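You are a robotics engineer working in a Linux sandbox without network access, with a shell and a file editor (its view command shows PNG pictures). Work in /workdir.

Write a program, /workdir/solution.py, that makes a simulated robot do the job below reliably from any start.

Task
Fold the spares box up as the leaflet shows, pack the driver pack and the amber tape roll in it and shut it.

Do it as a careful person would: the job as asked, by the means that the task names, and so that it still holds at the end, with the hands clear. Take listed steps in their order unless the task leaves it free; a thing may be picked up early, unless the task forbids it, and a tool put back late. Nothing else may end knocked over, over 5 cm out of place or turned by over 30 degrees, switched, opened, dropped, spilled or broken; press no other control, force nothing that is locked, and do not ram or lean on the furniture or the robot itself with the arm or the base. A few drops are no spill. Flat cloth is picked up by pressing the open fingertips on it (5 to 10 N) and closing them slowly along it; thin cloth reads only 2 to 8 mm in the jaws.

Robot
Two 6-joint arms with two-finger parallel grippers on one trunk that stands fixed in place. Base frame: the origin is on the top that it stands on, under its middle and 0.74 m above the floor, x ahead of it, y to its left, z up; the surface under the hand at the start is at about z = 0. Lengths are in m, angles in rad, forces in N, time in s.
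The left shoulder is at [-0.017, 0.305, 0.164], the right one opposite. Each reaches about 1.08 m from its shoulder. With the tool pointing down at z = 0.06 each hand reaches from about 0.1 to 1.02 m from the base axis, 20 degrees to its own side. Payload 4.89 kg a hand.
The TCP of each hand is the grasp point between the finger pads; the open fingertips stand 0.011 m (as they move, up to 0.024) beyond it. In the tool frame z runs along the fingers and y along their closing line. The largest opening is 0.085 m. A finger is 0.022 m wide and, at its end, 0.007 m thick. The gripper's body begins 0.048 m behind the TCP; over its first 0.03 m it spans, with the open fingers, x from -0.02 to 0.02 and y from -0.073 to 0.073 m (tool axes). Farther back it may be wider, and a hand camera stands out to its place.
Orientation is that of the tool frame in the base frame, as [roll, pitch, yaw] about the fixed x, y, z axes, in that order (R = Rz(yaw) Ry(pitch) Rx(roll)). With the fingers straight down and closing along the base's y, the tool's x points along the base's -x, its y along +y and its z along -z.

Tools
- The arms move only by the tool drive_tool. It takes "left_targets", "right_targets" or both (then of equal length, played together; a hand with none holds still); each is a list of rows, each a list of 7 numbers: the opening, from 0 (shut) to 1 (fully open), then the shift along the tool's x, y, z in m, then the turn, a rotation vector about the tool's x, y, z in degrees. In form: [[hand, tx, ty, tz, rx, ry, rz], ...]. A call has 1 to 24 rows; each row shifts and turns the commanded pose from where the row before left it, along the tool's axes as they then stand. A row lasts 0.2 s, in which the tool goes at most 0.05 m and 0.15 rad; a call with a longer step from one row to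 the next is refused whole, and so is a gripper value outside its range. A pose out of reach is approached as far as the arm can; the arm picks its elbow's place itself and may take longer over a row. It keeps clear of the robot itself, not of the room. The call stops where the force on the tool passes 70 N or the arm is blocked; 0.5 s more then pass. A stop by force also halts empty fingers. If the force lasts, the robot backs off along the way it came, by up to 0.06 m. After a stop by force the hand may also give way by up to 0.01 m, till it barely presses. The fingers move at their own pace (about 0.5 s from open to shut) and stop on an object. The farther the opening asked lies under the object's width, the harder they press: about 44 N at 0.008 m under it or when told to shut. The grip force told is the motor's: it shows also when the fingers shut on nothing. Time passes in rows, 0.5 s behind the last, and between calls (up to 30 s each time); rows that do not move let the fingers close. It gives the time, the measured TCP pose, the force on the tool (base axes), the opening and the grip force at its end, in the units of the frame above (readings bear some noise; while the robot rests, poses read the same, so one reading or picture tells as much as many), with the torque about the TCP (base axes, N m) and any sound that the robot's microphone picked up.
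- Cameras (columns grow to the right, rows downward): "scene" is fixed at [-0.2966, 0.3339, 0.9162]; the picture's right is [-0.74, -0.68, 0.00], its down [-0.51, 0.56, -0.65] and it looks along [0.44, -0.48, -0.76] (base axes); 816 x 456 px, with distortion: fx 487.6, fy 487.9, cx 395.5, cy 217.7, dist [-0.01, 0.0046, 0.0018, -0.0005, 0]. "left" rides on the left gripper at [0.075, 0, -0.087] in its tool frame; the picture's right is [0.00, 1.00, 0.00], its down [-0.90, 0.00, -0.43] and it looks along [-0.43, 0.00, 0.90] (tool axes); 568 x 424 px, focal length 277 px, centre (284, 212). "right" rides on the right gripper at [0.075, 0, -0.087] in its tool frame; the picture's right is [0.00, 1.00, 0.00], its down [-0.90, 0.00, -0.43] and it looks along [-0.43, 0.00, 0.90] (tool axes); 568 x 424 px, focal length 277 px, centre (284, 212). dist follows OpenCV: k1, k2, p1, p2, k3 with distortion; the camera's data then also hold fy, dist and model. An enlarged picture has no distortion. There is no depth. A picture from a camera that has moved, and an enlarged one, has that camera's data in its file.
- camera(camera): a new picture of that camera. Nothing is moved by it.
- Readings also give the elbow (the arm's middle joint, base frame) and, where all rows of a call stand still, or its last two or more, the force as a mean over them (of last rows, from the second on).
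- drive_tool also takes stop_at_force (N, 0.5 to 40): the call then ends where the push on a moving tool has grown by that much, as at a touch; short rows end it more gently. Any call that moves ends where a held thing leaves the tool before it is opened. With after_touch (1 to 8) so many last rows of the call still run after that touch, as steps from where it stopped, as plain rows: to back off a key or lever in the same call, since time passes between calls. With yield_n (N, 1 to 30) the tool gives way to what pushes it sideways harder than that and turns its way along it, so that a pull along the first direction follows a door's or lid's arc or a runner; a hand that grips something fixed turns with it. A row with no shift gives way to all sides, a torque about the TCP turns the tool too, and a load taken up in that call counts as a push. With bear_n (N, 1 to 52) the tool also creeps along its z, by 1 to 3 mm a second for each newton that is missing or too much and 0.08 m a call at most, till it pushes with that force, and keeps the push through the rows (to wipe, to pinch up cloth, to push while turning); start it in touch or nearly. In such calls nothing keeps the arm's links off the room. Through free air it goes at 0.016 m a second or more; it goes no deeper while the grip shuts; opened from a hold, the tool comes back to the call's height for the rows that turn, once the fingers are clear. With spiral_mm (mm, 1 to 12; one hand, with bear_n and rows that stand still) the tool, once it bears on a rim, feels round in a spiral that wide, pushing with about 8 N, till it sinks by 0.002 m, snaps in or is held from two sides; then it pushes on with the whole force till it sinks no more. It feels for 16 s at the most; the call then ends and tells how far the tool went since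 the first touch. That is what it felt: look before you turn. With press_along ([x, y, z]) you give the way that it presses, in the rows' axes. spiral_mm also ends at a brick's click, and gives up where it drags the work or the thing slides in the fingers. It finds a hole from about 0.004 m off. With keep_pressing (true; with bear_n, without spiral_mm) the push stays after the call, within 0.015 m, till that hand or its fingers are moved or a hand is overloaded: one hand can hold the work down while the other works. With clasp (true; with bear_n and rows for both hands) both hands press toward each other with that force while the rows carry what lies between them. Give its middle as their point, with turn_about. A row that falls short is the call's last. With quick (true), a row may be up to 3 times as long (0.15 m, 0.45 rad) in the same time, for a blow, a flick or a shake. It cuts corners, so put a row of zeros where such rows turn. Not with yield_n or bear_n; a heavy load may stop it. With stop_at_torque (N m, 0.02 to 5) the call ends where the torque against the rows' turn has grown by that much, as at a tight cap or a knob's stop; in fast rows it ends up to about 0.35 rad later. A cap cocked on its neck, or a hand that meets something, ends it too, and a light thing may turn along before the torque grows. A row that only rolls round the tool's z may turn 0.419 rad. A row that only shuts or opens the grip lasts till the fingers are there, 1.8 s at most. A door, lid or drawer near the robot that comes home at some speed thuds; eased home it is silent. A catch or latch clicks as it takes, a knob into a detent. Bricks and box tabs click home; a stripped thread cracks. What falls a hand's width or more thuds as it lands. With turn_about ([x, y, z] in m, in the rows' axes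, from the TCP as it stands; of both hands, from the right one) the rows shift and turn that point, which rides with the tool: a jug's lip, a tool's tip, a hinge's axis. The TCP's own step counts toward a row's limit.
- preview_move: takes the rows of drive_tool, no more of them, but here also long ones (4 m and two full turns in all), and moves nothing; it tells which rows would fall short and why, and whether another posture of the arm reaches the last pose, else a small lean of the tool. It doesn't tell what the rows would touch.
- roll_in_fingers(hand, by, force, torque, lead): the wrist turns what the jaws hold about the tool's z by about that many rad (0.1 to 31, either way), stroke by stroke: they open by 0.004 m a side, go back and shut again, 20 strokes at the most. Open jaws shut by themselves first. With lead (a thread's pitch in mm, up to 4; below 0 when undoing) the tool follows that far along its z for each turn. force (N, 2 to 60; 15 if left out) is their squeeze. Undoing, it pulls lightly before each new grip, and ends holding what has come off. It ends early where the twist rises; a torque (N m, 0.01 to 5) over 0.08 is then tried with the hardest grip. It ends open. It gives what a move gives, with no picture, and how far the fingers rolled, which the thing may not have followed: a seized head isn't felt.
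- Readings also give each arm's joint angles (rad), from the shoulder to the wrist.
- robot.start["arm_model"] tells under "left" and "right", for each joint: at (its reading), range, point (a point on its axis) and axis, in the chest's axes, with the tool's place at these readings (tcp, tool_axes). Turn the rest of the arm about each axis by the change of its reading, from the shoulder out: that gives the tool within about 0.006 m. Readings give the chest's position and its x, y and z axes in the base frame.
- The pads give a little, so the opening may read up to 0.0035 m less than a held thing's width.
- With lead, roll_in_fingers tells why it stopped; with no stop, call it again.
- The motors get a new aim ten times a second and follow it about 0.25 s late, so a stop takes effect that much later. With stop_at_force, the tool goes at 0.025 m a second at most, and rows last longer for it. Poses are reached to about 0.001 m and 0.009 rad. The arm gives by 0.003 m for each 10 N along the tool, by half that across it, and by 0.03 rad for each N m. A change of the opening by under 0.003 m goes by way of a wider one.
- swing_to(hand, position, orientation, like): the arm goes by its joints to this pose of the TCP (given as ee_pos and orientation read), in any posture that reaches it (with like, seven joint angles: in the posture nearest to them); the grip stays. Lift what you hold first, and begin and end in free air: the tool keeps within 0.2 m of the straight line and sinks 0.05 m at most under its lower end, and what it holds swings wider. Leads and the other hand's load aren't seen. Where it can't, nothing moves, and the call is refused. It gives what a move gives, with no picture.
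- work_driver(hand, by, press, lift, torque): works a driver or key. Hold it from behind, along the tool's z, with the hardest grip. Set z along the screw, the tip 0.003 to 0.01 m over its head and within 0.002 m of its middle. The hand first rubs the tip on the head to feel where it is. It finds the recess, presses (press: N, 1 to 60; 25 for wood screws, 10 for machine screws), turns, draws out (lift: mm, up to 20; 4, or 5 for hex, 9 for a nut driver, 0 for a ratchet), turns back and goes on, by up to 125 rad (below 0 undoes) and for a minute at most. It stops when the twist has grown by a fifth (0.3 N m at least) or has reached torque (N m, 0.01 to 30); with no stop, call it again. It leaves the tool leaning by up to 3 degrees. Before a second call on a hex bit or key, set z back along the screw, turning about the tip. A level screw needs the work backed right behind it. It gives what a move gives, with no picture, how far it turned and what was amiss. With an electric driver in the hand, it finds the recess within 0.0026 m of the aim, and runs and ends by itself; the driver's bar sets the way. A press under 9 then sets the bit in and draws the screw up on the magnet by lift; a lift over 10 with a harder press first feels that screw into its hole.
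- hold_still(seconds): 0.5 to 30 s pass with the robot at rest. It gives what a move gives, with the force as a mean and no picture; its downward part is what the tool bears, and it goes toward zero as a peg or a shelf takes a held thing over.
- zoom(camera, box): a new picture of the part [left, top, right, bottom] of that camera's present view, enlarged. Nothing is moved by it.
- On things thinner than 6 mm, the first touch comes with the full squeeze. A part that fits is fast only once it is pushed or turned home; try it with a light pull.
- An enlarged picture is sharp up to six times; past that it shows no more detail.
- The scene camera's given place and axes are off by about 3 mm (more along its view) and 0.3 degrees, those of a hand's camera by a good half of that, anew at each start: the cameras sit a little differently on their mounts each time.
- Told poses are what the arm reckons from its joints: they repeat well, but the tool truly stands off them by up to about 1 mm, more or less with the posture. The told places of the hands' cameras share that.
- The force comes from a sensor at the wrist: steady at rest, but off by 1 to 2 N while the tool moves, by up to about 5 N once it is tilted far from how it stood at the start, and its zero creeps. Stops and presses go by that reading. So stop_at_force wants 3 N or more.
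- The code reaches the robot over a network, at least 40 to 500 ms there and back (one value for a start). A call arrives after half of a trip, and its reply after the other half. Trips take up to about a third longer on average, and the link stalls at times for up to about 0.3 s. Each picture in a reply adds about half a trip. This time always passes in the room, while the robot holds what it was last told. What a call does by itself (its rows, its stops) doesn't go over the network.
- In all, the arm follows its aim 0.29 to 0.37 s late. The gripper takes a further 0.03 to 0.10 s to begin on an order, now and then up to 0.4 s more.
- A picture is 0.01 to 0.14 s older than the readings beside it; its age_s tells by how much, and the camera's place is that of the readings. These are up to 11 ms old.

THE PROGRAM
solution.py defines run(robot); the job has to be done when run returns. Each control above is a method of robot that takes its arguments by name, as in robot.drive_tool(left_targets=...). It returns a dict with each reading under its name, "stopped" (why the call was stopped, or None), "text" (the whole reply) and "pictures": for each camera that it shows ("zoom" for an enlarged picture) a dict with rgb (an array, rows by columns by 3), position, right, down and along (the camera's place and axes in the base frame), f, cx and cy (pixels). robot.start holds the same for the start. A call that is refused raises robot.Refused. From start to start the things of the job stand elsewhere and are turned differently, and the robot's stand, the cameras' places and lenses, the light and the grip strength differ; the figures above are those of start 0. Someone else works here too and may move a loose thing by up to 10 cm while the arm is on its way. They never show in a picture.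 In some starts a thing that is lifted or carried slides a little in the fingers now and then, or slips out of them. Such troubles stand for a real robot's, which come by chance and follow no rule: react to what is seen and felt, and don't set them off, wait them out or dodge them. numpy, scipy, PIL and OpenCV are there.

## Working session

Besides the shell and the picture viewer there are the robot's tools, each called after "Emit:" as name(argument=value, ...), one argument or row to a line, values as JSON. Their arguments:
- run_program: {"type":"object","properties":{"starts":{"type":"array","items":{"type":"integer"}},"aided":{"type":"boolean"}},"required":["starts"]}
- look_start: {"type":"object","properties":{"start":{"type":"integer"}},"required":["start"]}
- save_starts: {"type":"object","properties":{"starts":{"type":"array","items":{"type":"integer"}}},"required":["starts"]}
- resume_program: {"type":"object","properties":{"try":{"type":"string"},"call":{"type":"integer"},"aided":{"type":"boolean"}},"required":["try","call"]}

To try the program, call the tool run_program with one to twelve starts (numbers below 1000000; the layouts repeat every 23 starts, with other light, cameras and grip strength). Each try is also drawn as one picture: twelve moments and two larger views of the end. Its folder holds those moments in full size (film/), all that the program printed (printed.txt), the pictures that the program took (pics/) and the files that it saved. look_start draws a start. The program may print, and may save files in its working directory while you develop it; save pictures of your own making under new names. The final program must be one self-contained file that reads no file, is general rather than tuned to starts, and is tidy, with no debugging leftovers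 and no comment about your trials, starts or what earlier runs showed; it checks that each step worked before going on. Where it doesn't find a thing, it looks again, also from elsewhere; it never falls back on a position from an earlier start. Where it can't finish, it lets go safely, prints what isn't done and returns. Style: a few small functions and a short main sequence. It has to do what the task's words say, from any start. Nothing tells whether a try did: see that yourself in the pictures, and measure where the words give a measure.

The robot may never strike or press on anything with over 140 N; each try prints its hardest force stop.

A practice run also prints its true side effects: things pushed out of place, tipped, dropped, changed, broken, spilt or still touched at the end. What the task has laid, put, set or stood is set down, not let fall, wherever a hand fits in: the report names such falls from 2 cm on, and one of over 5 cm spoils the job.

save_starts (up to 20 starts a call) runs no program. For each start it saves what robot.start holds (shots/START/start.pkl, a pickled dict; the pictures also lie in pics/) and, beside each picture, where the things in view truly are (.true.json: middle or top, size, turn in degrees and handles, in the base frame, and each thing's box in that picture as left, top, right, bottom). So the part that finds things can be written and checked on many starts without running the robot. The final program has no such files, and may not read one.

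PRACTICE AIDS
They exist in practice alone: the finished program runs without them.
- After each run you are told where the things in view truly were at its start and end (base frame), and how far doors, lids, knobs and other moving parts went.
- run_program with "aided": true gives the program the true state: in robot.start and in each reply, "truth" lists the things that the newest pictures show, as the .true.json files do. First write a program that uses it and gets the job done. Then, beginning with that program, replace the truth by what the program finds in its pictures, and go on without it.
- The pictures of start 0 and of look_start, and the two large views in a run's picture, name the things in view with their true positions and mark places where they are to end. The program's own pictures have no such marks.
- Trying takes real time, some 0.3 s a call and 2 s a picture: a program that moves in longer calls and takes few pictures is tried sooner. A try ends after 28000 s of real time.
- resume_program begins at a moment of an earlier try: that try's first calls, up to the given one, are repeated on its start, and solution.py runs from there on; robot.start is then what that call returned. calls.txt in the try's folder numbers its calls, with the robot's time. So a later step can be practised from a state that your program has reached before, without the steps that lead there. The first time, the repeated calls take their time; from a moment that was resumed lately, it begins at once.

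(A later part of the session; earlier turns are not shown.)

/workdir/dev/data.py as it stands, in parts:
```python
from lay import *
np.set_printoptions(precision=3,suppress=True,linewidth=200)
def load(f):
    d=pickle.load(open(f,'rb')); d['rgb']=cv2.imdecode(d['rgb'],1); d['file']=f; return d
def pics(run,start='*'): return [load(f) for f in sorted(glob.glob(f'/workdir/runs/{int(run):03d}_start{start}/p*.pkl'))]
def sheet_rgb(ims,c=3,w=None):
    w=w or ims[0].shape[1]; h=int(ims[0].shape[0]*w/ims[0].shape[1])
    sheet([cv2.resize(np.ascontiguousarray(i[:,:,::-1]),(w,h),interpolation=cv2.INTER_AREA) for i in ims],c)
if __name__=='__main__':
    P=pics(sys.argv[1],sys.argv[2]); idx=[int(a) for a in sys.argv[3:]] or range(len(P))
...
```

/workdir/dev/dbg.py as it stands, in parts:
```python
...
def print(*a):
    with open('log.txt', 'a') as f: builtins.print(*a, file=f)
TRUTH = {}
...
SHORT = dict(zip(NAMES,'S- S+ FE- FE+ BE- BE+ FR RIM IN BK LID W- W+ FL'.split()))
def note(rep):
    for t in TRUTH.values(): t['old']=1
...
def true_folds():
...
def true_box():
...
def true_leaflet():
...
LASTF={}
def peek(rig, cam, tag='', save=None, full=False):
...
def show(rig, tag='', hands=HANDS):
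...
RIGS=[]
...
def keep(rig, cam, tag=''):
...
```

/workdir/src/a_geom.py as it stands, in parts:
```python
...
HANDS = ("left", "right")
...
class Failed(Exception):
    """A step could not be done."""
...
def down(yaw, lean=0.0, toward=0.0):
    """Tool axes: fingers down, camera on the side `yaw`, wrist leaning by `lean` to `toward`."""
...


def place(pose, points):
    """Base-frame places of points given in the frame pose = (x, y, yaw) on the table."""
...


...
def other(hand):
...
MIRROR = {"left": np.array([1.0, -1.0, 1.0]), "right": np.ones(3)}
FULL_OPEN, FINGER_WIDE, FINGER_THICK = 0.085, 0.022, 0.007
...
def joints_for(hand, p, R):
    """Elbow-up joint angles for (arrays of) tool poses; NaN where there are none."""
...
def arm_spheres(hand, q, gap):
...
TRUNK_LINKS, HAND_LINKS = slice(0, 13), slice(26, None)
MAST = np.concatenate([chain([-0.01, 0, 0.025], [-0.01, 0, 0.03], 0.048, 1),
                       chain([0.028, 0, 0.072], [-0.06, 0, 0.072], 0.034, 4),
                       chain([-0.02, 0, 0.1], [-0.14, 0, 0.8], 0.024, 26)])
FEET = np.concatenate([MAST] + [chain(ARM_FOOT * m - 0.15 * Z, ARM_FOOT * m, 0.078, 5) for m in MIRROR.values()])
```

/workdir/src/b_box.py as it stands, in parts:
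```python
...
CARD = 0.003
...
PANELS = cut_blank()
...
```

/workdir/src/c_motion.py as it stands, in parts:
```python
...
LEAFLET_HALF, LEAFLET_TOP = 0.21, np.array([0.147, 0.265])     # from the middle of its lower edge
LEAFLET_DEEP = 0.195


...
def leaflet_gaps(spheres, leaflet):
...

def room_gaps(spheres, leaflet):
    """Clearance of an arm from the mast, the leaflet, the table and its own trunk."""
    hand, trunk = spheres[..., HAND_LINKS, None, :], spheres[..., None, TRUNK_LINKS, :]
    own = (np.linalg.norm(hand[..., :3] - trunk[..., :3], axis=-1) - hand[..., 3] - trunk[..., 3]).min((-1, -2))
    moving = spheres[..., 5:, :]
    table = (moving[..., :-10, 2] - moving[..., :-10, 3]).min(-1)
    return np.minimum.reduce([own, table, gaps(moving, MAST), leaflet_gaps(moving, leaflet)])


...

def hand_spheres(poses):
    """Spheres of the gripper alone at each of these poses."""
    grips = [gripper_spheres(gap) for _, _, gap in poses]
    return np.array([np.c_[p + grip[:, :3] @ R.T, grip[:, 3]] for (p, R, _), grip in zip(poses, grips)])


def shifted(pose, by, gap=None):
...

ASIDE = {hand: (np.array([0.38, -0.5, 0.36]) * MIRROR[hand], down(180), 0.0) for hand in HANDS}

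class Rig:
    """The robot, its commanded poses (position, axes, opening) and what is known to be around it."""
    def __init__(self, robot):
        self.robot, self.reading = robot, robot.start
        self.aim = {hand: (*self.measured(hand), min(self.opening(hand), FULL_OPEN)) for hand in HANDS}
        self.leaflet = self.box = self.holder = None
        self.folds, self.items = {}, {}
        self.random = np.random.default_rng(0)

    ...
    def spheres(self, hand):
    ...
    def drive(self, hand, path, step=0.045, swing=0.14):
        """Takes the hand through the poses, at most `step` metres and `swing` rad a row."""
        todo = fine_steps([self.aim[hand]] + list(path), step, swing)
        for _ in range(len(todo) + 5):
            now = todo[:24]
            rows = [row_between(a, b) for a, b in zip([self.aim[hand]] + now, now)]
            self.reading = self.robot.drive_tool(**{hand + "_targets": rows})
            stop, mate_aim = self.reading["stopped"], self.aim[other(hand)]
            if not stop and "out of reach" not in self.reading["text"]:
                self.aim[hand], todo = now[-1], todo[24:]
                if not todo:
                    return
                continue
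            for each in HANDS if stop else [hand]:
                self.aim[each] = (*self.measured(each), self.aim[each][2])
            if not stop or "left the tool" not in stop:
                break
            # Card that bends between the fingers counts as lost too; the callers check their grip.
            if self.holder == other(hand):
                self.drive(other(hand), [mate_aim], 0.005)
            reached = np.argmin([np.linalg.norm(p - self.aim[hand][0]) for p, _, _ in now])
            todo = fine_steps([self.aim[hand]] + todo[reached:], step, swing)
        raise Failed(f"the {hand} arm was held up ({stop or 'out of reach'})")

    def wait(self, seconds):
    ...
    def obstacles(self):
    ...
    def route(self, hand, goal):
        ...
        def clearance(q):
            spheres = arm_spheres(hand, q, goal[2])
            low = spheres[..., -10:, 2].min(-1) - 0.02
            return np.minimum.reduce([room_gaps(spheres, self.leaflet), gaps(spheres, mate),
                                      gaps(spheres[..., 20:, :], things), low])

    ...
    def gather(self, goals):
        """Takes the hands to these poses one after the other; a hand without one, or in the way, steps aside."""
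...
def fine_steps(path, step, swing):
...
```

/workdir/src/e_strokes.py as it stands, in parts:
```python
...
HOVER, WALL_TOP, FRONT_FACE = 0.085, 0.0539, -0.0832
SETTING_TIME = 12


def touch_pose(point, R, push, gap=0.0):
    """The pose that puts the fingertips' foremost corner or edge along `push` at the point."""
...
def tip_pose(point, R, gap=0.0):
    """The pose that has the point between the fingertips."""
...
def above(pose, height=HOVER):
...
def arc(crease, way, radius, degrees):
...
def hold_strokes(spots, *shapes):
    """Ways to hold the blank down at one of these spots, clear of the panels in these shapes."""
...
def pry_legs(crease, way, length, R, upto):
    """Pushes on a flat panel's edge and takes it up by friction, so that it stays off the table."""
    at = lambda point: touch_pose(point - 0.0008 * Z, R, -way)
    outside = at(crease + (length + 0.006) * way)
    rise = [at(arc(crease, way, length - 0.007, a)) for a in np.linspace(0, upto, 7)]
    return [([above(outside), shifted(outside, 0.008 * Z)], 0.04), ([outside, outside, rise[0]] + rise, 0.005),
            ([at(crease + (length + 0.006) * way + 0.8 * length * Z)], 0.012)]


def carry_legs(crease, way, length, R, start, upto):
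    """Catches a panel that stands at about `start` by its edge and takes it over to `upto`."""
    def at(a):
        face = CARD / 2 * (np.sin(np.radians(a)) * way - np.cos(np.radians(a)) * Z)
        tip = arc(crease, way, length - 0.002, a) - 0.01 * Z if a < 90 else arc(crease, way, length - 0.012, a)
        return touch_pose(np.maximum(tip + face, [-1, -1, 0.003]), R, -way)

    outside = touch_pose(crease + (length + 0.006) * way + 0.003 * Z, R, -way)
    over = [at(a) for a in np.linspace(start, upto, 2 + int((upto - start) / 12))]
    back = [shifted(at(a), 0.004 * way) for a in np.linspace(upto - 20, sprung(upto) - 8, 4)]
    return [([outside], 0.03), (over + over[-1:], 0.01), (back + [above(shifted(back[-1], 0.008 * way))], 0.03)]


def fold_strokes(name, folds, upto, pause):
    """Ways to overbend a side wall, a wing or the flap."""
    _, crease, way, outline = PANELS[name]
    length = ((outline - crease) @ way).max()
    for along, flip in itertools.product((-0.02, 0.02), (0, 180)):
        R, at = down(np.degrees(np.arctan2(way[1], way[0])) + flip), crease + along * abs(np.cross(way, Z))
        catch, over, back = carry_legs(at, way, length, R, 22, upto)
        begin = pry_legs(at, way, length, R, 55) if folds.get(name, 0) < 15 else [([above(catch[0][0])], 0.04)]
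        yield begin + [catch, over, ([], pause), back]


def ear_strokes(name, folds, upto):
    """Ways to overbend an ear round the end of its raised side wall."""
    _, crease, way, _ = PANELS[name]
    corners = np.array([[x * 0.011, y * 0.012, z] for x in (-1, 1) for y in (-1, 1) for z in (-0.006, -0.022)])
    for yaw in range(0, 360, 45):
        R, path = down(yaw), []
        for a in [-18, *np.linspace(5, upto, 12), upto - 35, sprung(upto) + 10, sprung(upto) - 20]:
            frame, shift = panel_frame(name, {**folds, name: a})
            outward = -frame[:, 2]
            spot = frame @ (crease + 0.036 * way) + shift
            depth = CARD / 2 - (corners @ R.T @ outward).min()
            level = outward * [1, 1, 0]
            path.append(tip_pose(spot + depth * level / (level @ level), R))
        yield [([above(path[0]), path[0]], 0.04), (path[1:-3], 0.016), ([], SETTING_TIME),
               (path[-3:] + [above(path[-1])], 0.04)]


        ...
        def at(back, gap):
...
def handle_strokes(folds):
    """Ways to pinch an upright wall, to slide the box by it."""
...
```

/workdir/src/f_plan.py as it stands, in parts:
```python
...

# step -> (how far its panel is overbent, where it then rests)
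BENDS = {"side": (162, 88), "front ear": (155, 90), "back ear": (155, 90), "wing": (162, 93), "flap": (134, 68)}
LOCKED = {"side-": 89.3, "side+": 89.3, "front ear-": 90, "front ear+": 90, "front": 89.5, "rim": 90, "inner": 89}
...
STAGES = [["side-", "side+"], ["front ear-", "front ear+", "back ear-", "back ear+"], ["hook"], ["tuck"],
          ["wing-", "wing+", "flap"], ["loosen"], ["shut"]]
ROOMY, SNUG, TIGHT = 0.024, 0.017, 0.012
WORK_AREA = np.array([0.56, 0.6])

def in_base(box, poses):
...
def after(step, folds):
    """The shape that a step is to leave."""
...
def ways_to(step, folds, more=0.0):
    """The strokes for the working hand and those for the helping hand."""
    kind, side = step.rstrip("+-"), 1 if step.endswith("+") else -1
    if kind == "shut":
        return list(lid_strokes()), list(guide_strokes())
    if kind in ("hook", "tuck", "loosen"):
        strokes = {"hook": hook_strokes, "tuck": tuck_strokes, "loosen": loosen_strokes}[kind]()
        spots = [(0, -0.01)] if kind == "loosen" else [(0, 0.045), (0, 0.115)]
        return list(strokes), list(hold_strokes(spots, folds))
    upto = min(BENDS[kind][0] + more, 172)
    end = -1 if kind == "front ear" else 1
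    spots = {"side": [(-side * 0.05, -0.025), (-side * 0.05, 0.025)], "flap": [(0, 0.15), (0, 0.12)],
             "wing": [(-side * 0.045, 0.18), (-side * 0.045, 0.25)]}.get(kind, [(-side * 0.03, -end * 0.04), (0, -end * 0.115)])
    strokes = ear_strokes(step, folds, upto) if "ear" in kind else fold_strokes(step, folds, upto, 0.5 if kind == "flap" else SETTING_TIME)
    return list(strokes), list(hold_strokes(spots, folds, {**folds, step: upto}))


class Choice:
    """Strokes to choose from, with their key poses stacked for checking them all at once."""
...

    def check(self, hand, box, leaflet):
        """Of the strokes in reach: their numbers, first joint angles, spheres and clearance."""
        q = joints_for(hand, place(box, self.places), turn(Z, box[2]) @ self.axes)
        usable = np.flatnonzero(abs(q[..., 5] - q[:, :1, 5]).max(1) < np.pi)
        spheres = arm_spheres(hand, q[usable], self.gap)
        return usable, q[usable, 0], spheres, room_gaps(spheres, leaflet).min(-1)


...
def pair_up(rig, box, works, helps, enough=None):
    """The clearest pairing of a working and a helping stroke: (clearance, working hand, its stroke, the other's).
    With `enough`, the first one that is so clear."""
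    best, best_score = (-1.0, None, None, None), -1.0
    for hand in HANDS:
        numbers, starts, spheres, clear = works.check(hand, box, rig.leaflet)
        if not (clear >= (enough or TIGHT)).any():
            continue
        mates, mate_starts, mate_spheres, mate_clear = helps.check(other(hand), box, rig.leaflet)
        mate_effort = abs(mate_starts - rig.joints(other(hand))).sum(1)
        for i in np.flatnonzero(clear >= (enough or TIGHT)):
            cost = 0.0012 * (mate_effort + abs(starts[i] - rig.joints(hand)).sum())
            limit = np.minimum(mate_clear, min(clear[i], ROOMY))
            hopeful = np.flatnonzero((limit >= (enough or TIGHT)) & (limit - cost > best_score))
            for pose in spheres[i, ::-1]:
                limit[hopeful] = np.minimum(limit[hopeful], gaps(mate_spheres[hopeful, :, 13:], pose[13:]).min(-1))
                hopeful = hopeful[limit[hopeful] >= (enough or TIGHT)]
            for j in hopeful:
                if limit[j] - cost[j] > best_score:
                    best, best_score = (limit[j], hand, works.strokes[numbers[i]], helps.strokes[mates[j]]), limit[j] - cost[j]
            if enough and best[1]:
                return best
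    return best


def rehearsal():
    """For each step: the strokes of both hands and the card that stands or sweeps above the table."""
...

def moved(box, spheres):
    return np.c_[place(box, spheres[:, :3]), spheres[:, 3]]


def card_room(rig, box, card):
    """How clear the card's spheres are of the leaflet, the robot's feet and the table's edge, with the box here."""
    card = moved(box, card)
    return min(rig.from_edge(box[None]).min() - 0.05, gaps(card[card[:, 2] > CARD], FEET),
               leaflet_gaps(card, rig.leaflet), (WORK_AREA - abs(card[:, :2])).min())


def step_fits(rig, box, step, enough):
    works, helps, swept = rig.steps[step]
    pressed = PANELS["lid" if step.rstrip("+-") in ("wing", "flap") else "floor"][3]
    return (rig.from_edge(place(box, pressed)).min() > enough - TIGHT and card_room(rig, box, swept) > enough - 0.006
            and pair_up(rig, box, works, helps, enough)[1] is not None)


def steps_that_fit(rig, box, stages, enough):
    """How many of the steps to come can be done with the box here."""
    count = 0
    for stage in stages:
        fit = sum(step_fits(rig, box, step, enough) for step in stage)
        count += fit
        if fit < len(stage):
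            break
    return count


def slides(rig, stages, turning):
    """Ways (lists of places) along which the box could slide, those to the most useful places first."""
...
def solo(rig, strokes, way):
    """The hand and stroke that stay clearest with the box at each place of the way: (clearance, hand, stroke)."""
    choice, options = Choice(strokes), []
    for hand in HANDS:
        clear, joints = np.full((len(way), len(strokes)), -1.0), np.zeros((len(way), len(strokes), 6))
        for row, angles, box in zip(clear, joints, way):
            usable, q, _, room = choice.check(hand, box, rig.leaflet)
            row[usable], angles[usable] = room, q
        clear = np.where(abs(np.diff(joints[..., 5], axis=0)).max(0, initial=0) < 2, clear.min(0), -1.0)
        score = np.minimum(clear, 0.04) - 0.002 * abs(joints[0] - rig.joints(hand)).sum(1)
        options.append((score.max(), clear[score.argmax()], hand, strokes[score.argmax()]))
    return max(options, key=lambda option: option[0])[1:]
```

View /workdir/tmp/a.png

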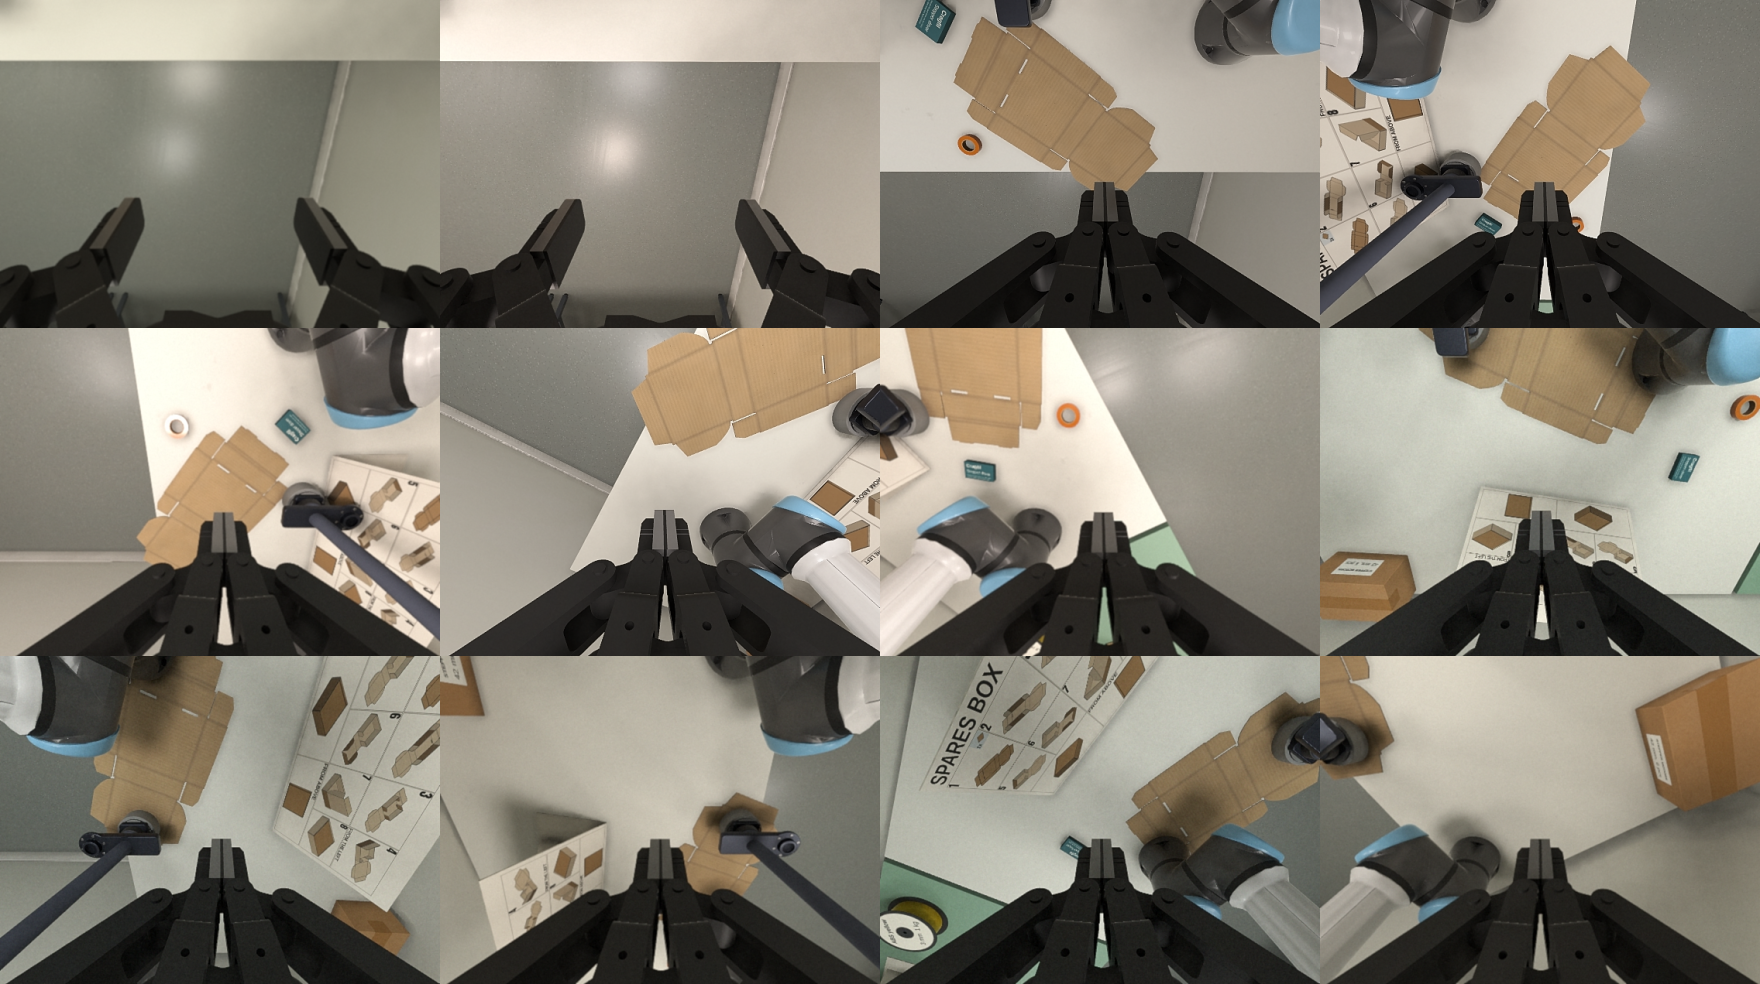

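```bash
cd /workdir && python3 - <<'E'
s=open('src/c_motion.py').read()
old=s[s.index('def room_gaps'):s.index('def hand_spheres')]
new='''def on_map(chart, points):
    """The chart's values under the points."""
    cell = np.clip(np.rint((points[..., :2] - MAP[0, 0, :2]) / CELL).astype(int), 0, np.array(chart.shape) - 1)
    return chart[cell[..., 0], cell[..., 1]]


class Room:
    """What stands round the job. Till it has been seen, the arms keep to the robot's own width."""

    def __init__(self):
        self.leaflet, self.walls = None, (-0.54, 0.54)
        self.to_edge = self.to_clutter = np.ones(MAP.shape[:2])

    def gaps(self, spheres):
        x, y, z, radius = np.moveaxis(spheres, -1, 0)
        clutter = np.hypot(on_map(self.to_clutter, spheres), np.maximum(z - CLUTTER_TOP, 0))
        walls = np.minimum.reduce([y - self.walls[0], self.walls[1] - y, FARTHEST_AHEAD - x]) + 0.01
        return np.minimum((np.minimum(clutter, walls) - radius).min(-1), leaflet_gaps(spheres, self.leaflet))

    def arm_gaps(self, spheres):
        """Clearance of an arm from the room, the table, the mast and its own trunk."""
        hand, trunk = spheres[..., HAND_LINKS, None, :], spheres[..., None, TRUNK_LINKS, :]
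        own = (np.linalg.norm(hand[..., :3] - trunk[..., :3], axis=-1) - hand[..., 3] - trunk[..., 3]).min((-1, -2))
        moving = spheres[..., 5:, :]
        table = (moving[..., :-10, 2] - moving[..., :-10, 3]).min(-1)
        return np.minimum.reduce([own, table, gaps(moving, MAST), self.gaps(moving)])


'''
s=s.replace(old,new)
s=s.replace('''LEAFLET_DEEP = 0.195
''','''LEAFLET_DEEP, CLUTTER_TOP, FARTHEST_AHEAD = 0.195, 0.13, 0.73
CELL = 0.005
MAP = np.stack(np.meshgrid(np.arange(-0.4, 0.8, CELL), np.arange(-0.9, 0.9, CELL), 0.0, indexing="ij"), -1)[:, :, 0]
''')
s=s.replace("room_gaps(spheres, self.leaflet)","self.room.arm_gaps(spheres)")
s=s.replace('''        self.leaflet = self.box = self.holder = None
        self.folds, self.items = {}, {}''','''        self.box = self.holder = None
        self.room, self.folds, self.items, self.clicks = Room(), {}, {}, 0''')
s=s.replace('''            stop, mate_aim = self.reading["stopped"], self.aim[other(hand)]
''','''            stop, mate_aim = self.reading["stopped"], self.aim[other(hand)]
            self.clicks += self.reading["text"].count("click")
''')
s=s.replace('''ASIDE = {hand: (np.array([0.38, -0.5, 0.36]) * MIRROR[hand], down(180), 0.0) for hand in HANDS}''','''ASIDE = {hand: (np.array([0.48, -0.29, 0.5]) * MIRROR[hand], down(180), 0.0) for hand in HANDS}''')
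open('src/c_motion.py','w').write(s)

s=open('src/f_plan.py').read()
s=s.replace("def check(self, hand, box, leaflet):","def check(self, hand, box, room):").replace("room_gaps(spheres, leaflet).min(-1)","room.arm_gaps(spheres).min(-1)").replace("box, rig.leaflet)","box, rig.room)")
old=s[s.index('def card_room'):s.index('def steps_that_fit')]
new='''def card_room(rig, box, card):
    """How clear the card's spheres are of the room, the robot's feet and the table's edge, with the box here."""
    card = moved(box, card)
    return min(on_map(rig.room.to_edge, box) - 0.05, gaps(card[card[:, 2] > CARD], FEET), rig.room.gaps(card),
               WORK_RADIUS - np.hypot(card[:, 0], card[:, 1]).max())


def step_fits(rig, box, step, enough):
    works, helps, swept = STEPS[step]
    pressed = PANELS["lid" if step.rstrip("+-") in ("wing", "flap") else "floor"][3]
    return (on_map(rig.room.to_edge, place(box, pressed)).min() > enough - TIGHT and card_room(rig, box, swept) > enough - 0.006
            and pair_up(rig, box, works, helps, enough)[1] is not None)


'''
s=s.replace(old,new).replace("WORK_AREA = np.array([0.56, 0.6])","WORK_RADIUS = 0.66")
s=s.replace('''def moved(box''','''STEPS = rehearsal()


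def moved(box''')
open('src/f_plan.py','w').write(s)
E
cd dev; python3 -c "
from data import *
R=Room()
for p,y in [((0.38,-0.15,0.45),0),((0.38,-0.15,0.45),180),((0.36,-0.14,0.45),-90),((0.48,-0.29,0.5),180),((0.5,-0.32,0.4),180),((0.34,-0.29,0.4),180)]:
    q=joints_for('right',np.array(p),down(y)); s=arm_spheres('right',q,0.0); print(p,y,q,R.arm_gaps(s),(s[:,1]-s[:,3]).min())
"
```

```text
(0.38, -0.15, 0.45) 0 [ 0.375 -0.188  1.473  1.285  1.571 -2.767] 0.048854914876357444 -0.5011450851236425
(0.38, -0.15, 0.45) 180 [ 0.375 -0.188  1.473  1.285  1.571  0.375] 0.048854914876357444 -0.5011450851236425
(0.36, -0.14, 0.45) -90 [ 0.418 -0.208  1.489  1.281  1.571 -1.153] 0.042066132946838294 -0.5079338670531617
(0.48, -0.29, 0.5) 180 [-0.01  -0.097  1.262  1.164  1.571 -0.01 ] 0.07196033895802864 -0.494
(0.5, -0.32, 0.4) 180 [-0.078 -0.135  1.56   1.425  1.571 -0.078] 0.04923476809498192 -0.5007652319050181
(0.34, -0.29, 0.4) 180 [-0.014 -0.49   1.795  1.305  1.571 -0.014] 0.07244813388786794 -0.494
```

```bash
cd /workdir && python3 - <<'E'
s=open('src/c_motion.py').read()
s=s.replace("[0.48, -0.29, 0.5]","[0.38, -0.3, 0.42]")
open('src/c_motion.py','w').write(s)
s=open('src/f_plan.py').read()
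s=s.replace('''        for row, angles, box in zip(clear, joints, way):
            usable, q, _, room = choice.check(hand, box, rig.room)
            row[usable], angles[usable] = room, q
''','''        mate = arm_spheres(other(hand), joints_for(other(hand), *ASIDE[other(hand)][:2]), 0.0)
        for row, angles, box in zip(clear, joints, way):
            usable, q, spheres, room = choice.check(hand, box, rig.room)
            row[usable], angles[usable] = np.minimum(room, gaps(spheres, mate).min(-1)), q
''')
open('src/f_plan.py','w').write(s)
s=open('src/e_strokes.py').read()
s+='''

def grip_strokes(width, lean):
    """Ways to take a low thing across its y axis; the last leg lets go again."""
    for yaw, sign in itertools.product((0, 180), (1, -1)):
        firm = tip_pose([0, 0, 0.004 + FINGER_WIDE / 2 * np.sin(np.radians(lean))], down(yaw, sign * lean, yaw), width)
        wide, shut, loose = (shifted(firm, 0, gap) for gap in (width + 0.03, 0.0, width + 0.012))
        yield [([above(wide, 0.11), shifted(wide, 0.02 * Z), wide], 0.03), ([shut, shut, above(shut, 0.1)], 0.02),
               ([loose, loose, above(loose, 0.11)], 0.03)]
'''
open('src/e_strokes.py','w').write(s)
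E
cat > src/g_job.py <<'E'


# ---------------------------------------------------------------- looking

def watch_strokes(y, heights):
    for x, z, yaw in itertools.product((0, -0.06, 0.06), heights, (0, 180, 40, 140, 220, 320)):
        yield [([(np.array([x, y, z]), down(yaw), 0.0)], 0.04)]


def look(rig):
    """Brings both cameras over the box and measures its place and its folds."""
    middle = 0.0 if rig.folds.get("lid", 0) > 45 else 0.05
    for heights in ((0.25,), (0.31,), (0.38, 0.45)):
        _, hand, near, far = pair_up(rig, rig.box, *(Choice(list(watch_strokes(middle + y, heights))) for y in (-0.13, 0.13)))
        if hand:
            rig.gather({hand: start_of(rig.box, near), other(hand): start_of(rig.box, far)})
            return see_box(rig, [snap(rig, hand) for hand in HANDS])
    raise Failed("the box can't be looked at")


# ---------------------------------------------------------------- the loose things

def start_of(frame, stroke):
    return in_base(frame, stroke[0][0])[0]


def perform(rig, hand, frame, legs):
    for poses, amount in legs:
        if poses:
            rig.drive(hand, in_base(frame, poses), amount)
        else:
            rig.wait(amount)


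def plan_carry(rig, name, targets):
    """How to take a thing to the first target that allows it: hand, stroke, and its frames at both ends."""
    things = rig.obstacles(but=name)
    spins = range(0, 180, 30) if name == ROLL else [0]
    for enough, target, lean in itertools.product((ROOMY, 0.006), targets, (0, 15, 30)):
        options = []
        for spin, flip in itertools.product(spins, (0, 180)):
            ends = [rig.items[name] + [0, 0, spin], np.add(target, [0, 0, flip])]
            strokes = [stroke for stroke in grip_strokes(SIZES[name][1], lean) if all(
                gaps(hand_spheres(in_base(end, leg[0])), things).min() > 0 for end, leg in zip(ends, stroke[::2]))]
            options += [(*solo(rig, strokes, ends), *ends)] if strokes else []
        best = max(options, key=lambda option: min(option[0], 0.04), default=[-1])
        if best[0] >= enough:
            return best[1:]
    raise Failed(f"the {name} can't be reached")


def carry(rig, name, targets):
    """Picks a thing up and sets it down at one of the targets; tells whether it stayed in the hand."""
    hand, stroke, source, target = plan_carry(rig, name, targets)
    rig.gather({hand: start_of(source, stroke)})
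    return True


# ---------------------------------------------------------------- the box

def slide_box(rig, stages):
    """Slides the box to where both hands can work on it."""
    handles = list(handle_strokes(rig.folds))
    strokes = handles or list(hold_strokes([(0, 0.05), (0.05, 0), (-0.05, 0), (0, -0.05), (0, 0.2)], rig.folds))
    for way in slides(rig, stages, bool(handles)):
        clear, hand, stroke = solo(rig, strokes, way)
        if clear > TIGHT:
            break
    else:
        raise Failed("there is no room to fold the box")
    rig.gather({hand: start_of(rig.box, stroke)})
    perform(rig, hand, rig.box, stroke[:2])
    rig.drive(hand, [in_base(box, stroke[1][0])[-1] for box in way], 0.02, 0.06)
    rig.box = way[-1]
    perform(rig, hand, rig.box, stroke[2:])


def fold(rig, step, more):
    """One hand holds the box while the other folds."""
    _, hand, stroke, hold = pair_up(rig, rig.box, *map(Choice, ways_to(step, rig.folds, more)))
    helper = other(hand)
    rig.gather({hand: start_of(rig.box, stroke), helper: start_of(rig.box, hold)})
    confirm(rig, step)
    if step == "shut":
        turns = [(hand, stroke[:3]), (helper, hold[2:4]), (hand, stroke[3:4]), (helper, hold[4:5]),
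                 (hand, stroke[4:5]), (helper, hold[5:]), (hand, stroke[5:])]
    else:
        turns = [(hand, stroke), (helper, hold[2:])]
    perform(rig, helper, rig.box, hold[:2])
    rig.holder = helper
    for mover, legs in turns:
        perform(rig, mover, rig.box, legs)
        rig.holder = None
    rig.folds = after(step, rig.folds)
E
cat > dev/stub.py <<'E'

ROLL, PACK = "amber tape roll", "driver pack"
SIZES = {PACK: (0.072, 0.046, 0.018), ROLL: (0.054, 0.054, 0.016)}
TAG=['']; VERB=[0]
def snap(rig,hand): return keep(rig,hand,TAG[0])
def report(tag,full=False):
    f=true_folds()
    print(f'   <{tag}>', *true_box(), TRUTH['spares box']['tilt'] or '', ' '.join(f"{SHORT[k]}={v:.0f}" for k, v in f.items() if full or abs(v-LASTF.get(k,0)) > 0.9))
    LASTF.update({k:v for k,v in f.items() if full or abs(v-LASTF.get(k,0))>0.9})
def see_box(rig,views):
    rig.box=true_box(); rig.folds=true_folds(); report(f"look t={rig.reading['t']:.0f}")
def confirm(rig,step):
    for h in HANDS: keep(rig,h,'hover '+step)
_perform=perform
def perform(rig,hand,frame,legs):
    for leg in legs:
        _perform(rig,hand,frame,[leg])
        if VERB[0]:
            show(rig,hand[0]+str(VERB[0]),[hand]); peek(rig,hand,save=f'v{VERB[0]:02d}'); VERB[0]+=1
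def begin(robot):
    rig=Rig(robot); note(robot.start); RIGS.append(rig)
    for c in ('scene','left','right'): note(robot.camera(camera=c))
    rig.box=true_box(); rig.room.leaflet=true_leaflet(); rig.folds=true_folds(); rig.room.walls=(-0.85,0.85)
    rig.room.to_edge=MAP[...,0]+0.1; report('begin',True)
    return rig
def upto(rig,first,last,verbose=()):
    flat=sum(STAGES,[]); keepers=flat[flat.index(first):]
    stages=[[s for s in st if s in keepers] for st in STAGES]; stages=[s for s in stages if s]
    while stages and any(last in s for s in stages):
        step=next((s for s in stages[0] if step_fits(rig,rig.box,s,TIGHT+0.001)),None)
        TAG[0]=step or 'slide'; print('##',TAG[0])
        if step:
            VERB[0]=int(step in verbose); fold(rig,step,0); VERB[0]=0; stages[0].remove(step); stages=[s for s in stages if s]
        else: slide_box(rig,stages); print('goal',rig.box)
        look(rig)
E
cat > dev/t1.py <<'E'
def run(robot):
    rig=begin(robot)
    for h in HANDS: rig.drive(h,[shifted(rig.aim[h],(0.38-rig.aim[h][0][2])*Z,0.0)])
    look(rig); upto(rig,'side-','hook',['hook'])
E
dev/b stub t1 zz
```

```text
(no output)
```

Emit:
run_program(
  starts=[4],
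  aided=true,
)

```text
start 4: the program ran to its end; ended at 285 s after 158 calls; force stops 0; side effects: none; picture: runs/045_start4/film.png
truly, at the start (base frame, m): spares box middle [0.248, -0.04, 0.002], turned 160.0 degrees; spares box inside top [0.248, -0.042, 0.003], turned 160.0 degrees; amber tape roll middle [0.004, 0.179, 0.008], turned 50.0 degrees; box leaflet middle [0.564, -0.037, 0.133], turned -85.0 degrees; spares box left front ear middle [0.39, 0.022, 0.002], turned to -0.0 degrees (shut 90.0, open 0.0); spares box left side middle [0.354, -0.079, 0.002], turned to 0.0 degrees (shut 90.0, open 0.0); spares box left back ear middle [0.317, -0.179, 0.002], turned to 0.0 degrees (shut 90.0, open 0.0); spares box front wall middle [0.285, 0.06, 0.002], turned to -0.0 degrees (shut 90.0, open 0.0); spares box wall top middle [0.295, 0.087, 0.002], turned to -0.0 degrees (shut 90.0, open 0.0); spares box inner wall middle [0.305, 0.114, 0.002], turned to -0.0 degrees (shut 90.0, open 0.0); spares box left lid wing middle [0.271, -0.275, 0.002], turned to 0.0 degrees (shut 90.0, open 0.0); spares box back wall middle [0.211, -0.141, 0.002], turned to -0.0 degrees (shut 90.0, open 0.0)
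truly, at the end (base frame, m): spares box middle [0.252, -0.04, 0.002], turned 158.0 degrees; driver pack middle [0.224, 0.221, 0.009], turned 68.0 degrees; spares box inside top [0.251, -0.042, 0.003], turned 158.0 degrees; amber tape roll middle [0.004, 0.179, 0.008], turned 50.0 degrees; spares box right back ear middle [0.118, -0.1, 0.024], turned to -16.5 degrees (shut 90.0, open 0.0); spares box left front ear middle [0.379, 0.023, 0.028], turned to -16.5 degrees (shut 90.0, open 0.0); spares box right front ear middle [0.201, 0.096, 0.025], turned to -10.7 degrees (shut 90.0, open 0.0); spares box front wall middle [0.292, 0.06, 0.002], turned to -0.7 degrees (shut 90.0, open 0.0); spares box left side middle [0.331, -0.072, 0.027], turned to 92.2 degrees (shut 90.0, open 0.0); spares box right lid wing middle [0.078, -0.199, 0.002], turned to 0.3 degrees (shut 90.0, open 0.0); spares box right side middle [0.165, -0.005, 0.027], turned to 74.8 degrees (shut 90.0, open 0.0); spares box wall top middle [0.303, 0.086, 0.002], turned to 2.8 degrees (shut 90.0, open 0.0); spares box lid middle [0.173, -0.234, 0.002], turned to 0.0 degrees (shut 90.0, open 0.0); spares box inner wall middle [0.314, 0.113, 0.002], turned to -1.5 degrees (shut 90.0, open 0.0); spares box back wall middle [0.211, -0.139, 0.002], turned to 0.2 degrees (shut 90.0, open 0.0); spares box left back ear middle [0.296, -0.173, 0.027], turned to -10.6 degrees (shut 90.0, open 0.0)
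truly, parts that move: spares box left front ear turns from 90 (shut) to 0 (open) degrees: -0 at the start, -59.4 to -0 on the way, -16.5 at the end; spares box left side turns from 90 (shut) to 0 (open) degrees: 0 at the start, 0 to 154.9 on the way, 92.2 at the end; spares box left back ear turns from 90 (shut) to 0 (open) degrees: 0 at the start, -59.4 to 0 on the way, -10.6 at the end; spares box front wall turns from 90 (shut) to 0 (open) degrees: -0 at the start, -0.8 to 0.6 on the way, -0.7 at the end; spares box wall top turns from 90 (shut) to 0 (open) degrees: -0 at the start, -0 to 2.8 on the way, 2.8 at the end; spares box inner wall turns from 90 (shut) to 0 (open) degrees: -0 at the start, -1.6 to 0.3 on the way, -1.5 at the end; spares box left lid wing turns from 90 (shut) to 0 (open) degrees: 0 at the start, 0 to 0.3 on the way, 0.3 at the end; spares box back wall turns from 90 (shut) to 0 (open) degrees: -0 at the start, -1.5 to 0.7 on the way, 0.2 at the end
```

```bash
cd /workdir; sed -i 's#cat $d/log.txt#grep -v "^left_\\|^right_\\|^chest" $d/log.txt | cut -c1-220#' dev/l; dev/l
```

```text
## /workdir/runs/045_start4
   <begin> 0.248 -0.04 160.0  S-=0 FE-=-0 BE-=0 FR=-0 RIM=-0 IN=-0 BK=-0 W-=0
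   <look t=10> 0.248 -0.04 160.0  
## side-
   <look t=56> 0.247 -0.04 160.0  S-=92 FE-=-32 BE-=-32
## side+
   <look t=98> 0.249 -0.041 160.0  FE+=-32 BE+=-32
## front ear-
   <look t=131> 0.241 -0.038 165.0  S+=92 FE-=-12
## front ear+
   <look t=166> 0.252 -0.042 159.0  FE+=-11
## back ear-
   <look t=199> 0.245 -0.038 155.0  FE-=-17 BE-=-10 RIM=1
## back ear+
   <look t=233> 0.251 -0.04 158.0  S+=73 BE+=-16
## hook
[r1] t=244 R e=0.1,0.4,0.1 F=-0.2,0.2,0.6
   <> 0.251 -0.04 158.0  
[r2] t=246 R e=-0.3,0.3,9.4 F=3.1,7.1,30.1
   <> 0.251 -0.04 158.0  
[l3] t=248 L e=-0.4,0.4,0.8 F=-0.7,-0.7,0.5
   <> 0.251 -0.04 158.0  
[l4] t=255 L e=0.2,-0.0,0.2 F=-0.2,-0.9,-0.5
   <> 0.251 -0.04 158.0  RIM=3 IN=-2
[l5] t=257 L e=-0.3,0.6,0.9 F=-0.6,-0.6,0.0
   <> 0.251 -0.04 158.0  S+=75
[l6] t=259 L e=0.1,0.3,0.7 F=-0.6,-0.6,0.3
   <> 0.251 -0.04 158.0  
[l7] t=263 L e=-0.4,0.7,1.0 F=-0.1,-1.0,-0.1
   <> 0.252 -0.04 158.0  
[l8] t=264 L e=-0.1,0.0,1.3 F=-0.2,-1.2,0.1
   <> 0.252 -0.04 158.0  
[l9] t=266 L e=-0.6,0.6,0.7 F=-0.5,-1.3,-0.7
   <> 0.252 -0.04 158.0  
[l10] t=267 L e=-0.3,0.8,0.1 F=-0.4,-1.2,-0.3
   <> 0.252 -0.04 158.0  
[l11] t=269 L e=0.0,0.5,0.8 F=-0.6,-0.8,0.6
   <> 0.252 -0.04 158.0  
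[l12] t=270 L e=-0.5,0.0,0.7 F=-0.2,-0.6,0.0
   <> 0.252 -0.04 158.0  
[l13] t=272 L e=-0.4,1.0,1.3 F=0.0,-0.6,0.1
   <> 0.252 -0.04 158.0  
[l14] t=274 L e=-0.1,0.1,0.7 F=-0.6,-0.4,0.1
   <> 0.252 -0.04 158.0  
[l15] t=275 L e=-0.5,1.0,1.3 F=-0.4,-0.9,0.1
   <> 0.252 -0.04 158.0  
[l16] t=278 L e=-0.3,0.4,0.8 F=-0.4,-0.9,-0.5
   <> 0.252 -0.04 158.0  
[r17] t=280 R e=-0.3,0.1,0.1 F=-0.3,-0.0,-0.6
   <> 0.252 -0.04 158.0  
[r18] t=282 R e=-0.5,0.1,0.2 F=-0.8,0.0,0.0
   <> 0.252 -0.04 158.0  
   <look t=285> 0.252 -0.04 158.0  
```

```bash
cd /workdir && awk '$0 ~ / 2[34][0-9]\./' runs/045_start4/calls.txt | cut -c1-60 | head -20; cat > dev/t2.py <<'E'
def run(robot):
    rig=begin(robot)
    _, hand, stroke, hold = pair_up(rig, rig.box, *map(Choice, ways_to('hook', rig.folds, 0)))
    helper = other(hand)
    rig.gather({hand: start_of(rig.box, stroke), helper: start_of(rig.box, hold)})
    perform(rig, helper, rig.box, hold[:2])
    perform(rig, hand, rig.box, stroke[:1])
    P=fine_steps(stroke[1][0][1:6],0.003,1)
    for p in P:
        rig.drive(hand,in_base(rig.box,[p])); show(rig,str(p[0]*1000)); peek(rig,hand)
E
dev/b stub t2 zz; head -5 runs/045_start4/calls.txt | cut -c1-100
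```

```text
109 231.1 s drive_tool
110 232.8 s drive_tool
111 233.0 s camera
112 233.2 s camera
113 238.9 s drive_tool
114 240.8 s drive_tool
115 242.6 s drive_tool
116 242.7 s camera
117 242.9 s camera
118 244.3 s drive_tool
119 244.4 s camera
120 246.4 s drive_tool
121 246.5 s camera
122 248.1 s drive_tool
123 248.2 s camera
1 0.1 s camera
2 0.3 s camera
3 0.6 s camera
4 1.8 s drive_tool
5 3.1 s drive_tool
```

Emit:
resume_program(
  try="045_start4",
  call=112,
  aided=true,
)

```text
start 4: the program ran to its end; ended at 266 s after 41 calls; force stops 0; side effects: spares box inner is still touched; spares box back is still touched; picture: runs/046_start4/film.png
truly, at the start (base frame, m): spares box middle [0.248, -0.04, 0.002], turned 160.0 degrees; spares box inside top [0.248, -0.042, 0.003], turned 160.0 degrees; amber tape roll middle [0.004, 0.179, 0.008], turned 50.0 degrees; box leaflet middle [0.564, -0.037, 0.133], turned -85.0 degrees; spares box left front ear middle [0.39, 0.022, 0.002], turned to -0.0 degrees (shut 90.0, open 0.0); spares box left side middle [0.354, -0.079, 0.002], turned to 0.0 degrees (shut 90.0, open 0.0); spares box left back ear middle [0.317, -0.179, 0.002], turned to 0.0 degrees (shut 90.0, open 0.0); spares box front wall middle [0.285, 0.06, 0.002], turned to -0.0 degrees (shut 90.0, open 0.0); spares box wall top middle [0.295, 0.087, 0.002], turned to -0.0 degrees (shut 90.0, open 0.0); spares box inner wall middle [0.305, 0.114, 0.002], turned to -0.0 degrees (shut 90.0, open 0.0); spares box left lid wing middle [0.271, -0.275, 0.002], turned to 0.0 degrees (shut 90.0, open 0.0); spares box back wall middle [0.211, -0.141, 0.002], turned to -0.0 degrees (shut 90.0, open 0.0)
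truly, at the end (base frame, m): spares box middle [0.251, -0.04, 0.002], turned 158.0 degrees; driver pack middle [0.224, 0.221, 0.009], turned 68.0 degrees; spares box inside top [0.251, -0.042, 0.003], turned 158.0 degrees; spares box back wall middle [0.211, -0.14, 0.001], turned to -0.0 degrees (shut 90.0, open 0.0); spares box inner wall middle [0.312, 0.109, 0.017], turned to 11.2 degrees (shut 90.0, open 0.0); spares box wall top middle [0.302, 0.086, 0.005], turned to 11.6 degrees (shut 90.0, open 0.0); spares box left back ear middle [0.296, -0.173, 0.027], turned to -10.5 degrees (shut 90.0, open 0.0); spares box front wall middle [0.292, 0.059, 0.003], turned to 3.3 degrees (shut 90.0, open 0.0); spares box lid middle [0.173, -0.234, 0.002], turned to 0.3 degrees (shut 90.0, open 0.0); spares box right back ear middle [0.118, -0.1, 0.024], turned to -16.1 degrees (shut 90.0, open 0.0); spares box left front ear middle [0.378, 0.023, 0.027], turned to -16.6 degrees (shut 90.0, open 0.0); spares box right front ear middle [0.2, 0.096, 0.025], turned to -10.7 degrees (shut 90.0, open 0.0); spares box left side middle [0.331, -0.073, 0.027], turned to 92.2 degrees (shut 90.0, open 0.0); spares box left lid wing middle [0.266, -0.276, 0.002], turned to 0.3 degrees (shut 90.0, open 0.0); spares box right lid wing middle [0.077, -0.199, 0.002], turned to 0.3 degrees (shut 90.0, open 0.0); spares box right side middle [0.165, -0.005, 0.026], turned to 74.0 degrees (shut 90.0, open 0.0)
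truly, parts that move: spares box left front ear turns from 90 (shut) to 0 (open) degrees: -0 at the start, -59.4 to -0 on the way, -16.6 at the end; spares box left side turns from 90 (shut) to 0 (open) degrees: 0 at the start, 0 to 154.9 on the way, 92.2 at the end; spares box left back ear turns from 90 (shut) to 0 (open) degrees: 0 at the start, -59.4 to 0 on the way, -10.5 at the end; spares box front wall turns from 90 (shut) to 0 (open) degrees: -0 at the start, -0.2 to 3.5 on the way, 3.3 at the end; spares box wall top turns from 90 (shut) to 0 (open) degrees: -0 at the start, -0 to 11.8 on the way, 11.6 at the end; spares box inner wall turns from 90 (shut) to 0 (open) degrees: -0 at the start, -0 to 11.4 on the way, 11.2 at the end; spares box left lid wing turns from 90 (shut) to 0 (open) degrees: 0 at the start, 0 to 0.3 on the way, 0.3 at the end; spares box back wall turns from 90 (shut) to 0 (open) degrees: -0 at the start, -1.5 to 0.7 on the way, -0 at the end
```

```bash
cd /workdir && dev/l
```

```text
## /workdir/runs/046_start4
   <begin> 0.251 -0.04 158.0  S-=92 S+=73 FE-=-17 FE+=-11 BE-=-10 BE+=-16 FR=-0 RIM=1 IN=0 BK=-0 LID=0 W+=0
[[   0.  -197.9   24. ]] t=249 L e=1.2,0.0,0.4 F=-0.0,-1.0,-0.1 R e=-0.9,-0.8,9.4 F=2.8,7.7,29.8
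   <> 0.251 -0.04 158.0  
[[   0.  -195.3   24. ]] t=250 L e=0.7,0.1,0.4 F=-0.6,-1.2,-0.2 R e=-1.0,-0.9,9.4 F=3.1,7.3,29.8
   <> 0.251 -0.04 158.0  
[[   0.  -192.7   24. ]] t=251 L e=0.5,-1.2,0.2 F=-1.3,-6.4,-0.3 R e=-1.0,-1.0,9.4 F=2.5,7.1,29.7
   <> 0.251 -0.04 158.0  
[[   0.  -190.1   24. ]] t=252 L e=0.5,-3.0,0.1 F=-0.3,-12.4,0.1 R e=-1.0,-1.0,9.4 F=3.0,7.3,30.2
   <> 0.251 -0.04 158.0  
[[   0.  -187.5   24. ]] t=253 L e=0.7,-4.7,0.2 F=0.3,-18.0,0.0 R e=-1.0,-0.9,9.4 F=3.2,8.1,30.5
   <> 0.251 -0.04 158.0  
[[   0.  -187.5   24. ]] t=254 L e=0.5,-4.7,0.0 F=-0.0,-17.8,0.2 R e=-1.1,-0.8,9.4 F=2.9,7.8,30.0
   <> 0.251 -0.04 158.0  
[[   0.     -187.331    26.5792]] t=256 L e=0.4,-4.7,0.2 F=-0.2,-17.8,0.0 R e=-1.1,-0.8,9.4 F=3.2,7.8,30.2
   <> 0.251 -0.04 158.0  FR=1
[[   0.     -187.1619   29.1584]] t=257 L e=0.3,-4.6,-0.1 F=0.1,-17.1,0.5 R e=-1.1,-0.7,9.4 F=2.8,8.1,30.4
   <> 0.251 -0.04 158.0  RIM=3 IN=3
[[   0.     -186.9929   31.7376]] t=258 L e=0.6,-4.3,-0.2 F=0.2,-17.3,0.6 R e=-1.1,-0.7,9.4 F=2.4,8.3,29.7
   <> 0.251 -0.04 158.0  RIM=4 IN=4
[[   0.     -186.8238   34.3168]] t=259 L e=0.3,-4.1,0.5 F=0.1,-15.6,1.3 R e=-1.1,-0.7,9.4 F=2.5,8.3,30.2
   <> 0.251 -0.04 158.0  RIM=6 IN=6
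[[   0.     -186.6548   36.896 ]] t=260 L e=0.5,-3.7,0.6 F=1.2,-15.7,1.8 R e=-1.1,-0.6,9.4 F=2.3,8.5,29.4
   <> 0.251 -0.04 158.0  RIM=8 IN=8
[[   0.     -186.1505   39.4311]] t=261 L e=0.3,-3.3,0.9 F=0.8,-15.3,2.1 R e=-1.1,-0.6,9.4 F=2.3,8.2,29.8
   <> 0.251 -0.04 158.0  RIM=10 IN=10
[[   0.     -185.6462   41.9661]] t=262 L e=0.3,-3.4,0.7 F=-0.7,-13.7,1.9 R e=-1.1,-0.6,9.4 F=1.9,8.1,30.1
   <> 0.251 -0.04 158.0  RIM=11 IN=10
[[   0.     -185.142    44.5012]] t=264 L e=0.2,-3.4,0.5 F=-1.9,-13.6,1.7 R e=-1.1,-0.6,9.4 F=1.9,7.9,29.7
   <> 0.251 -0.04 158.0  
[[   0.     -184.6377   47.0363]] t=265 L e=0.2,-3.5,0.1 F=0.2,-12.3,1.9 R e=-1.1,-0.6,9.4 F=2.0,8.7,29.7
   <> 0.251 -0.04 158.0  FR=2 RIM=12 IN=11
[[   0.     -184.1335   49.5713]] t=266 L e=0.5,-2.8,0.7 F=-0.5,-10.5,1.6 R e=-1.1,-0.6,9.4 F=2.6,8.2,29.5
   <> 0.251 -0.04 158.0  FR=3
```

```bash
cd /workdir && python3 - <<'E'
s=open('src/e_strokes.py').read()
old=s[s.index('    at = lambda point: touch_pose(point - 0.0008'):s.index('def carry_legs')]
new='''    at = lambda point: touch_pose(point - 0.003 * Z, R, -way)
    outside = at(crease + (length + 0.006) * way)
    rise = [at(arc(crease, way, length - 0.007, a)) for a in np.linspace(0, upto, 7)]
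    return [([above(outside), shifted(outside, 0.008 * Z)], 0.04), ([outside, rise[0], rise[0]] + rise, 0.004),
            ([at(crease + (length + 0.006) * way + 0.8 * length * Z)], 0.012)]


'''
s=s.replace(old,new)
s=s.replace("SETTING_TIME = 12\n","").replace("def ear_strokes(name, folds, upto):","def ear_strokes(name, folds, upto, pause):").replace("([], SETTING_TIME)","([], pause)")
open('src/e_strokes.py','w').write(s)
s=open('src/f_plan.py').read()
s=s.replace('''# step -> (how far its panel is overbent, where it then rests)
BENDS = {"side": (162, 88), "front ear": (155, 90), "back ear": (155, 90), "wing": (162, 93), "flap": (134, 68)}''','''# step -> (how far its panel is overbent, where it then rests, seconds that it is held to set)
BENDS = {"side": (149, 85, 28), "front ear": (155, 90, 12), "back ear": (155, 90, 12), "wing": (162, 93, 12),
         "flap": (134, 68, 0.5)}''')
s=s.replace('''    strokes = ear_strokes(step, folds, upto) if "ear" in kind else fold_strokes(step, folds, upto, 0.5 if kind == "flap" else SETTING_TIME)''','''    strokes = (ear_strokes if "ear" in kind else fold_strokes)(step, folds, upto, BENDS[kind][2])''')
open('src/f_plan.py','w').write(s)
E
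dev/b stub t1 zz
```

```text
(no output)
```

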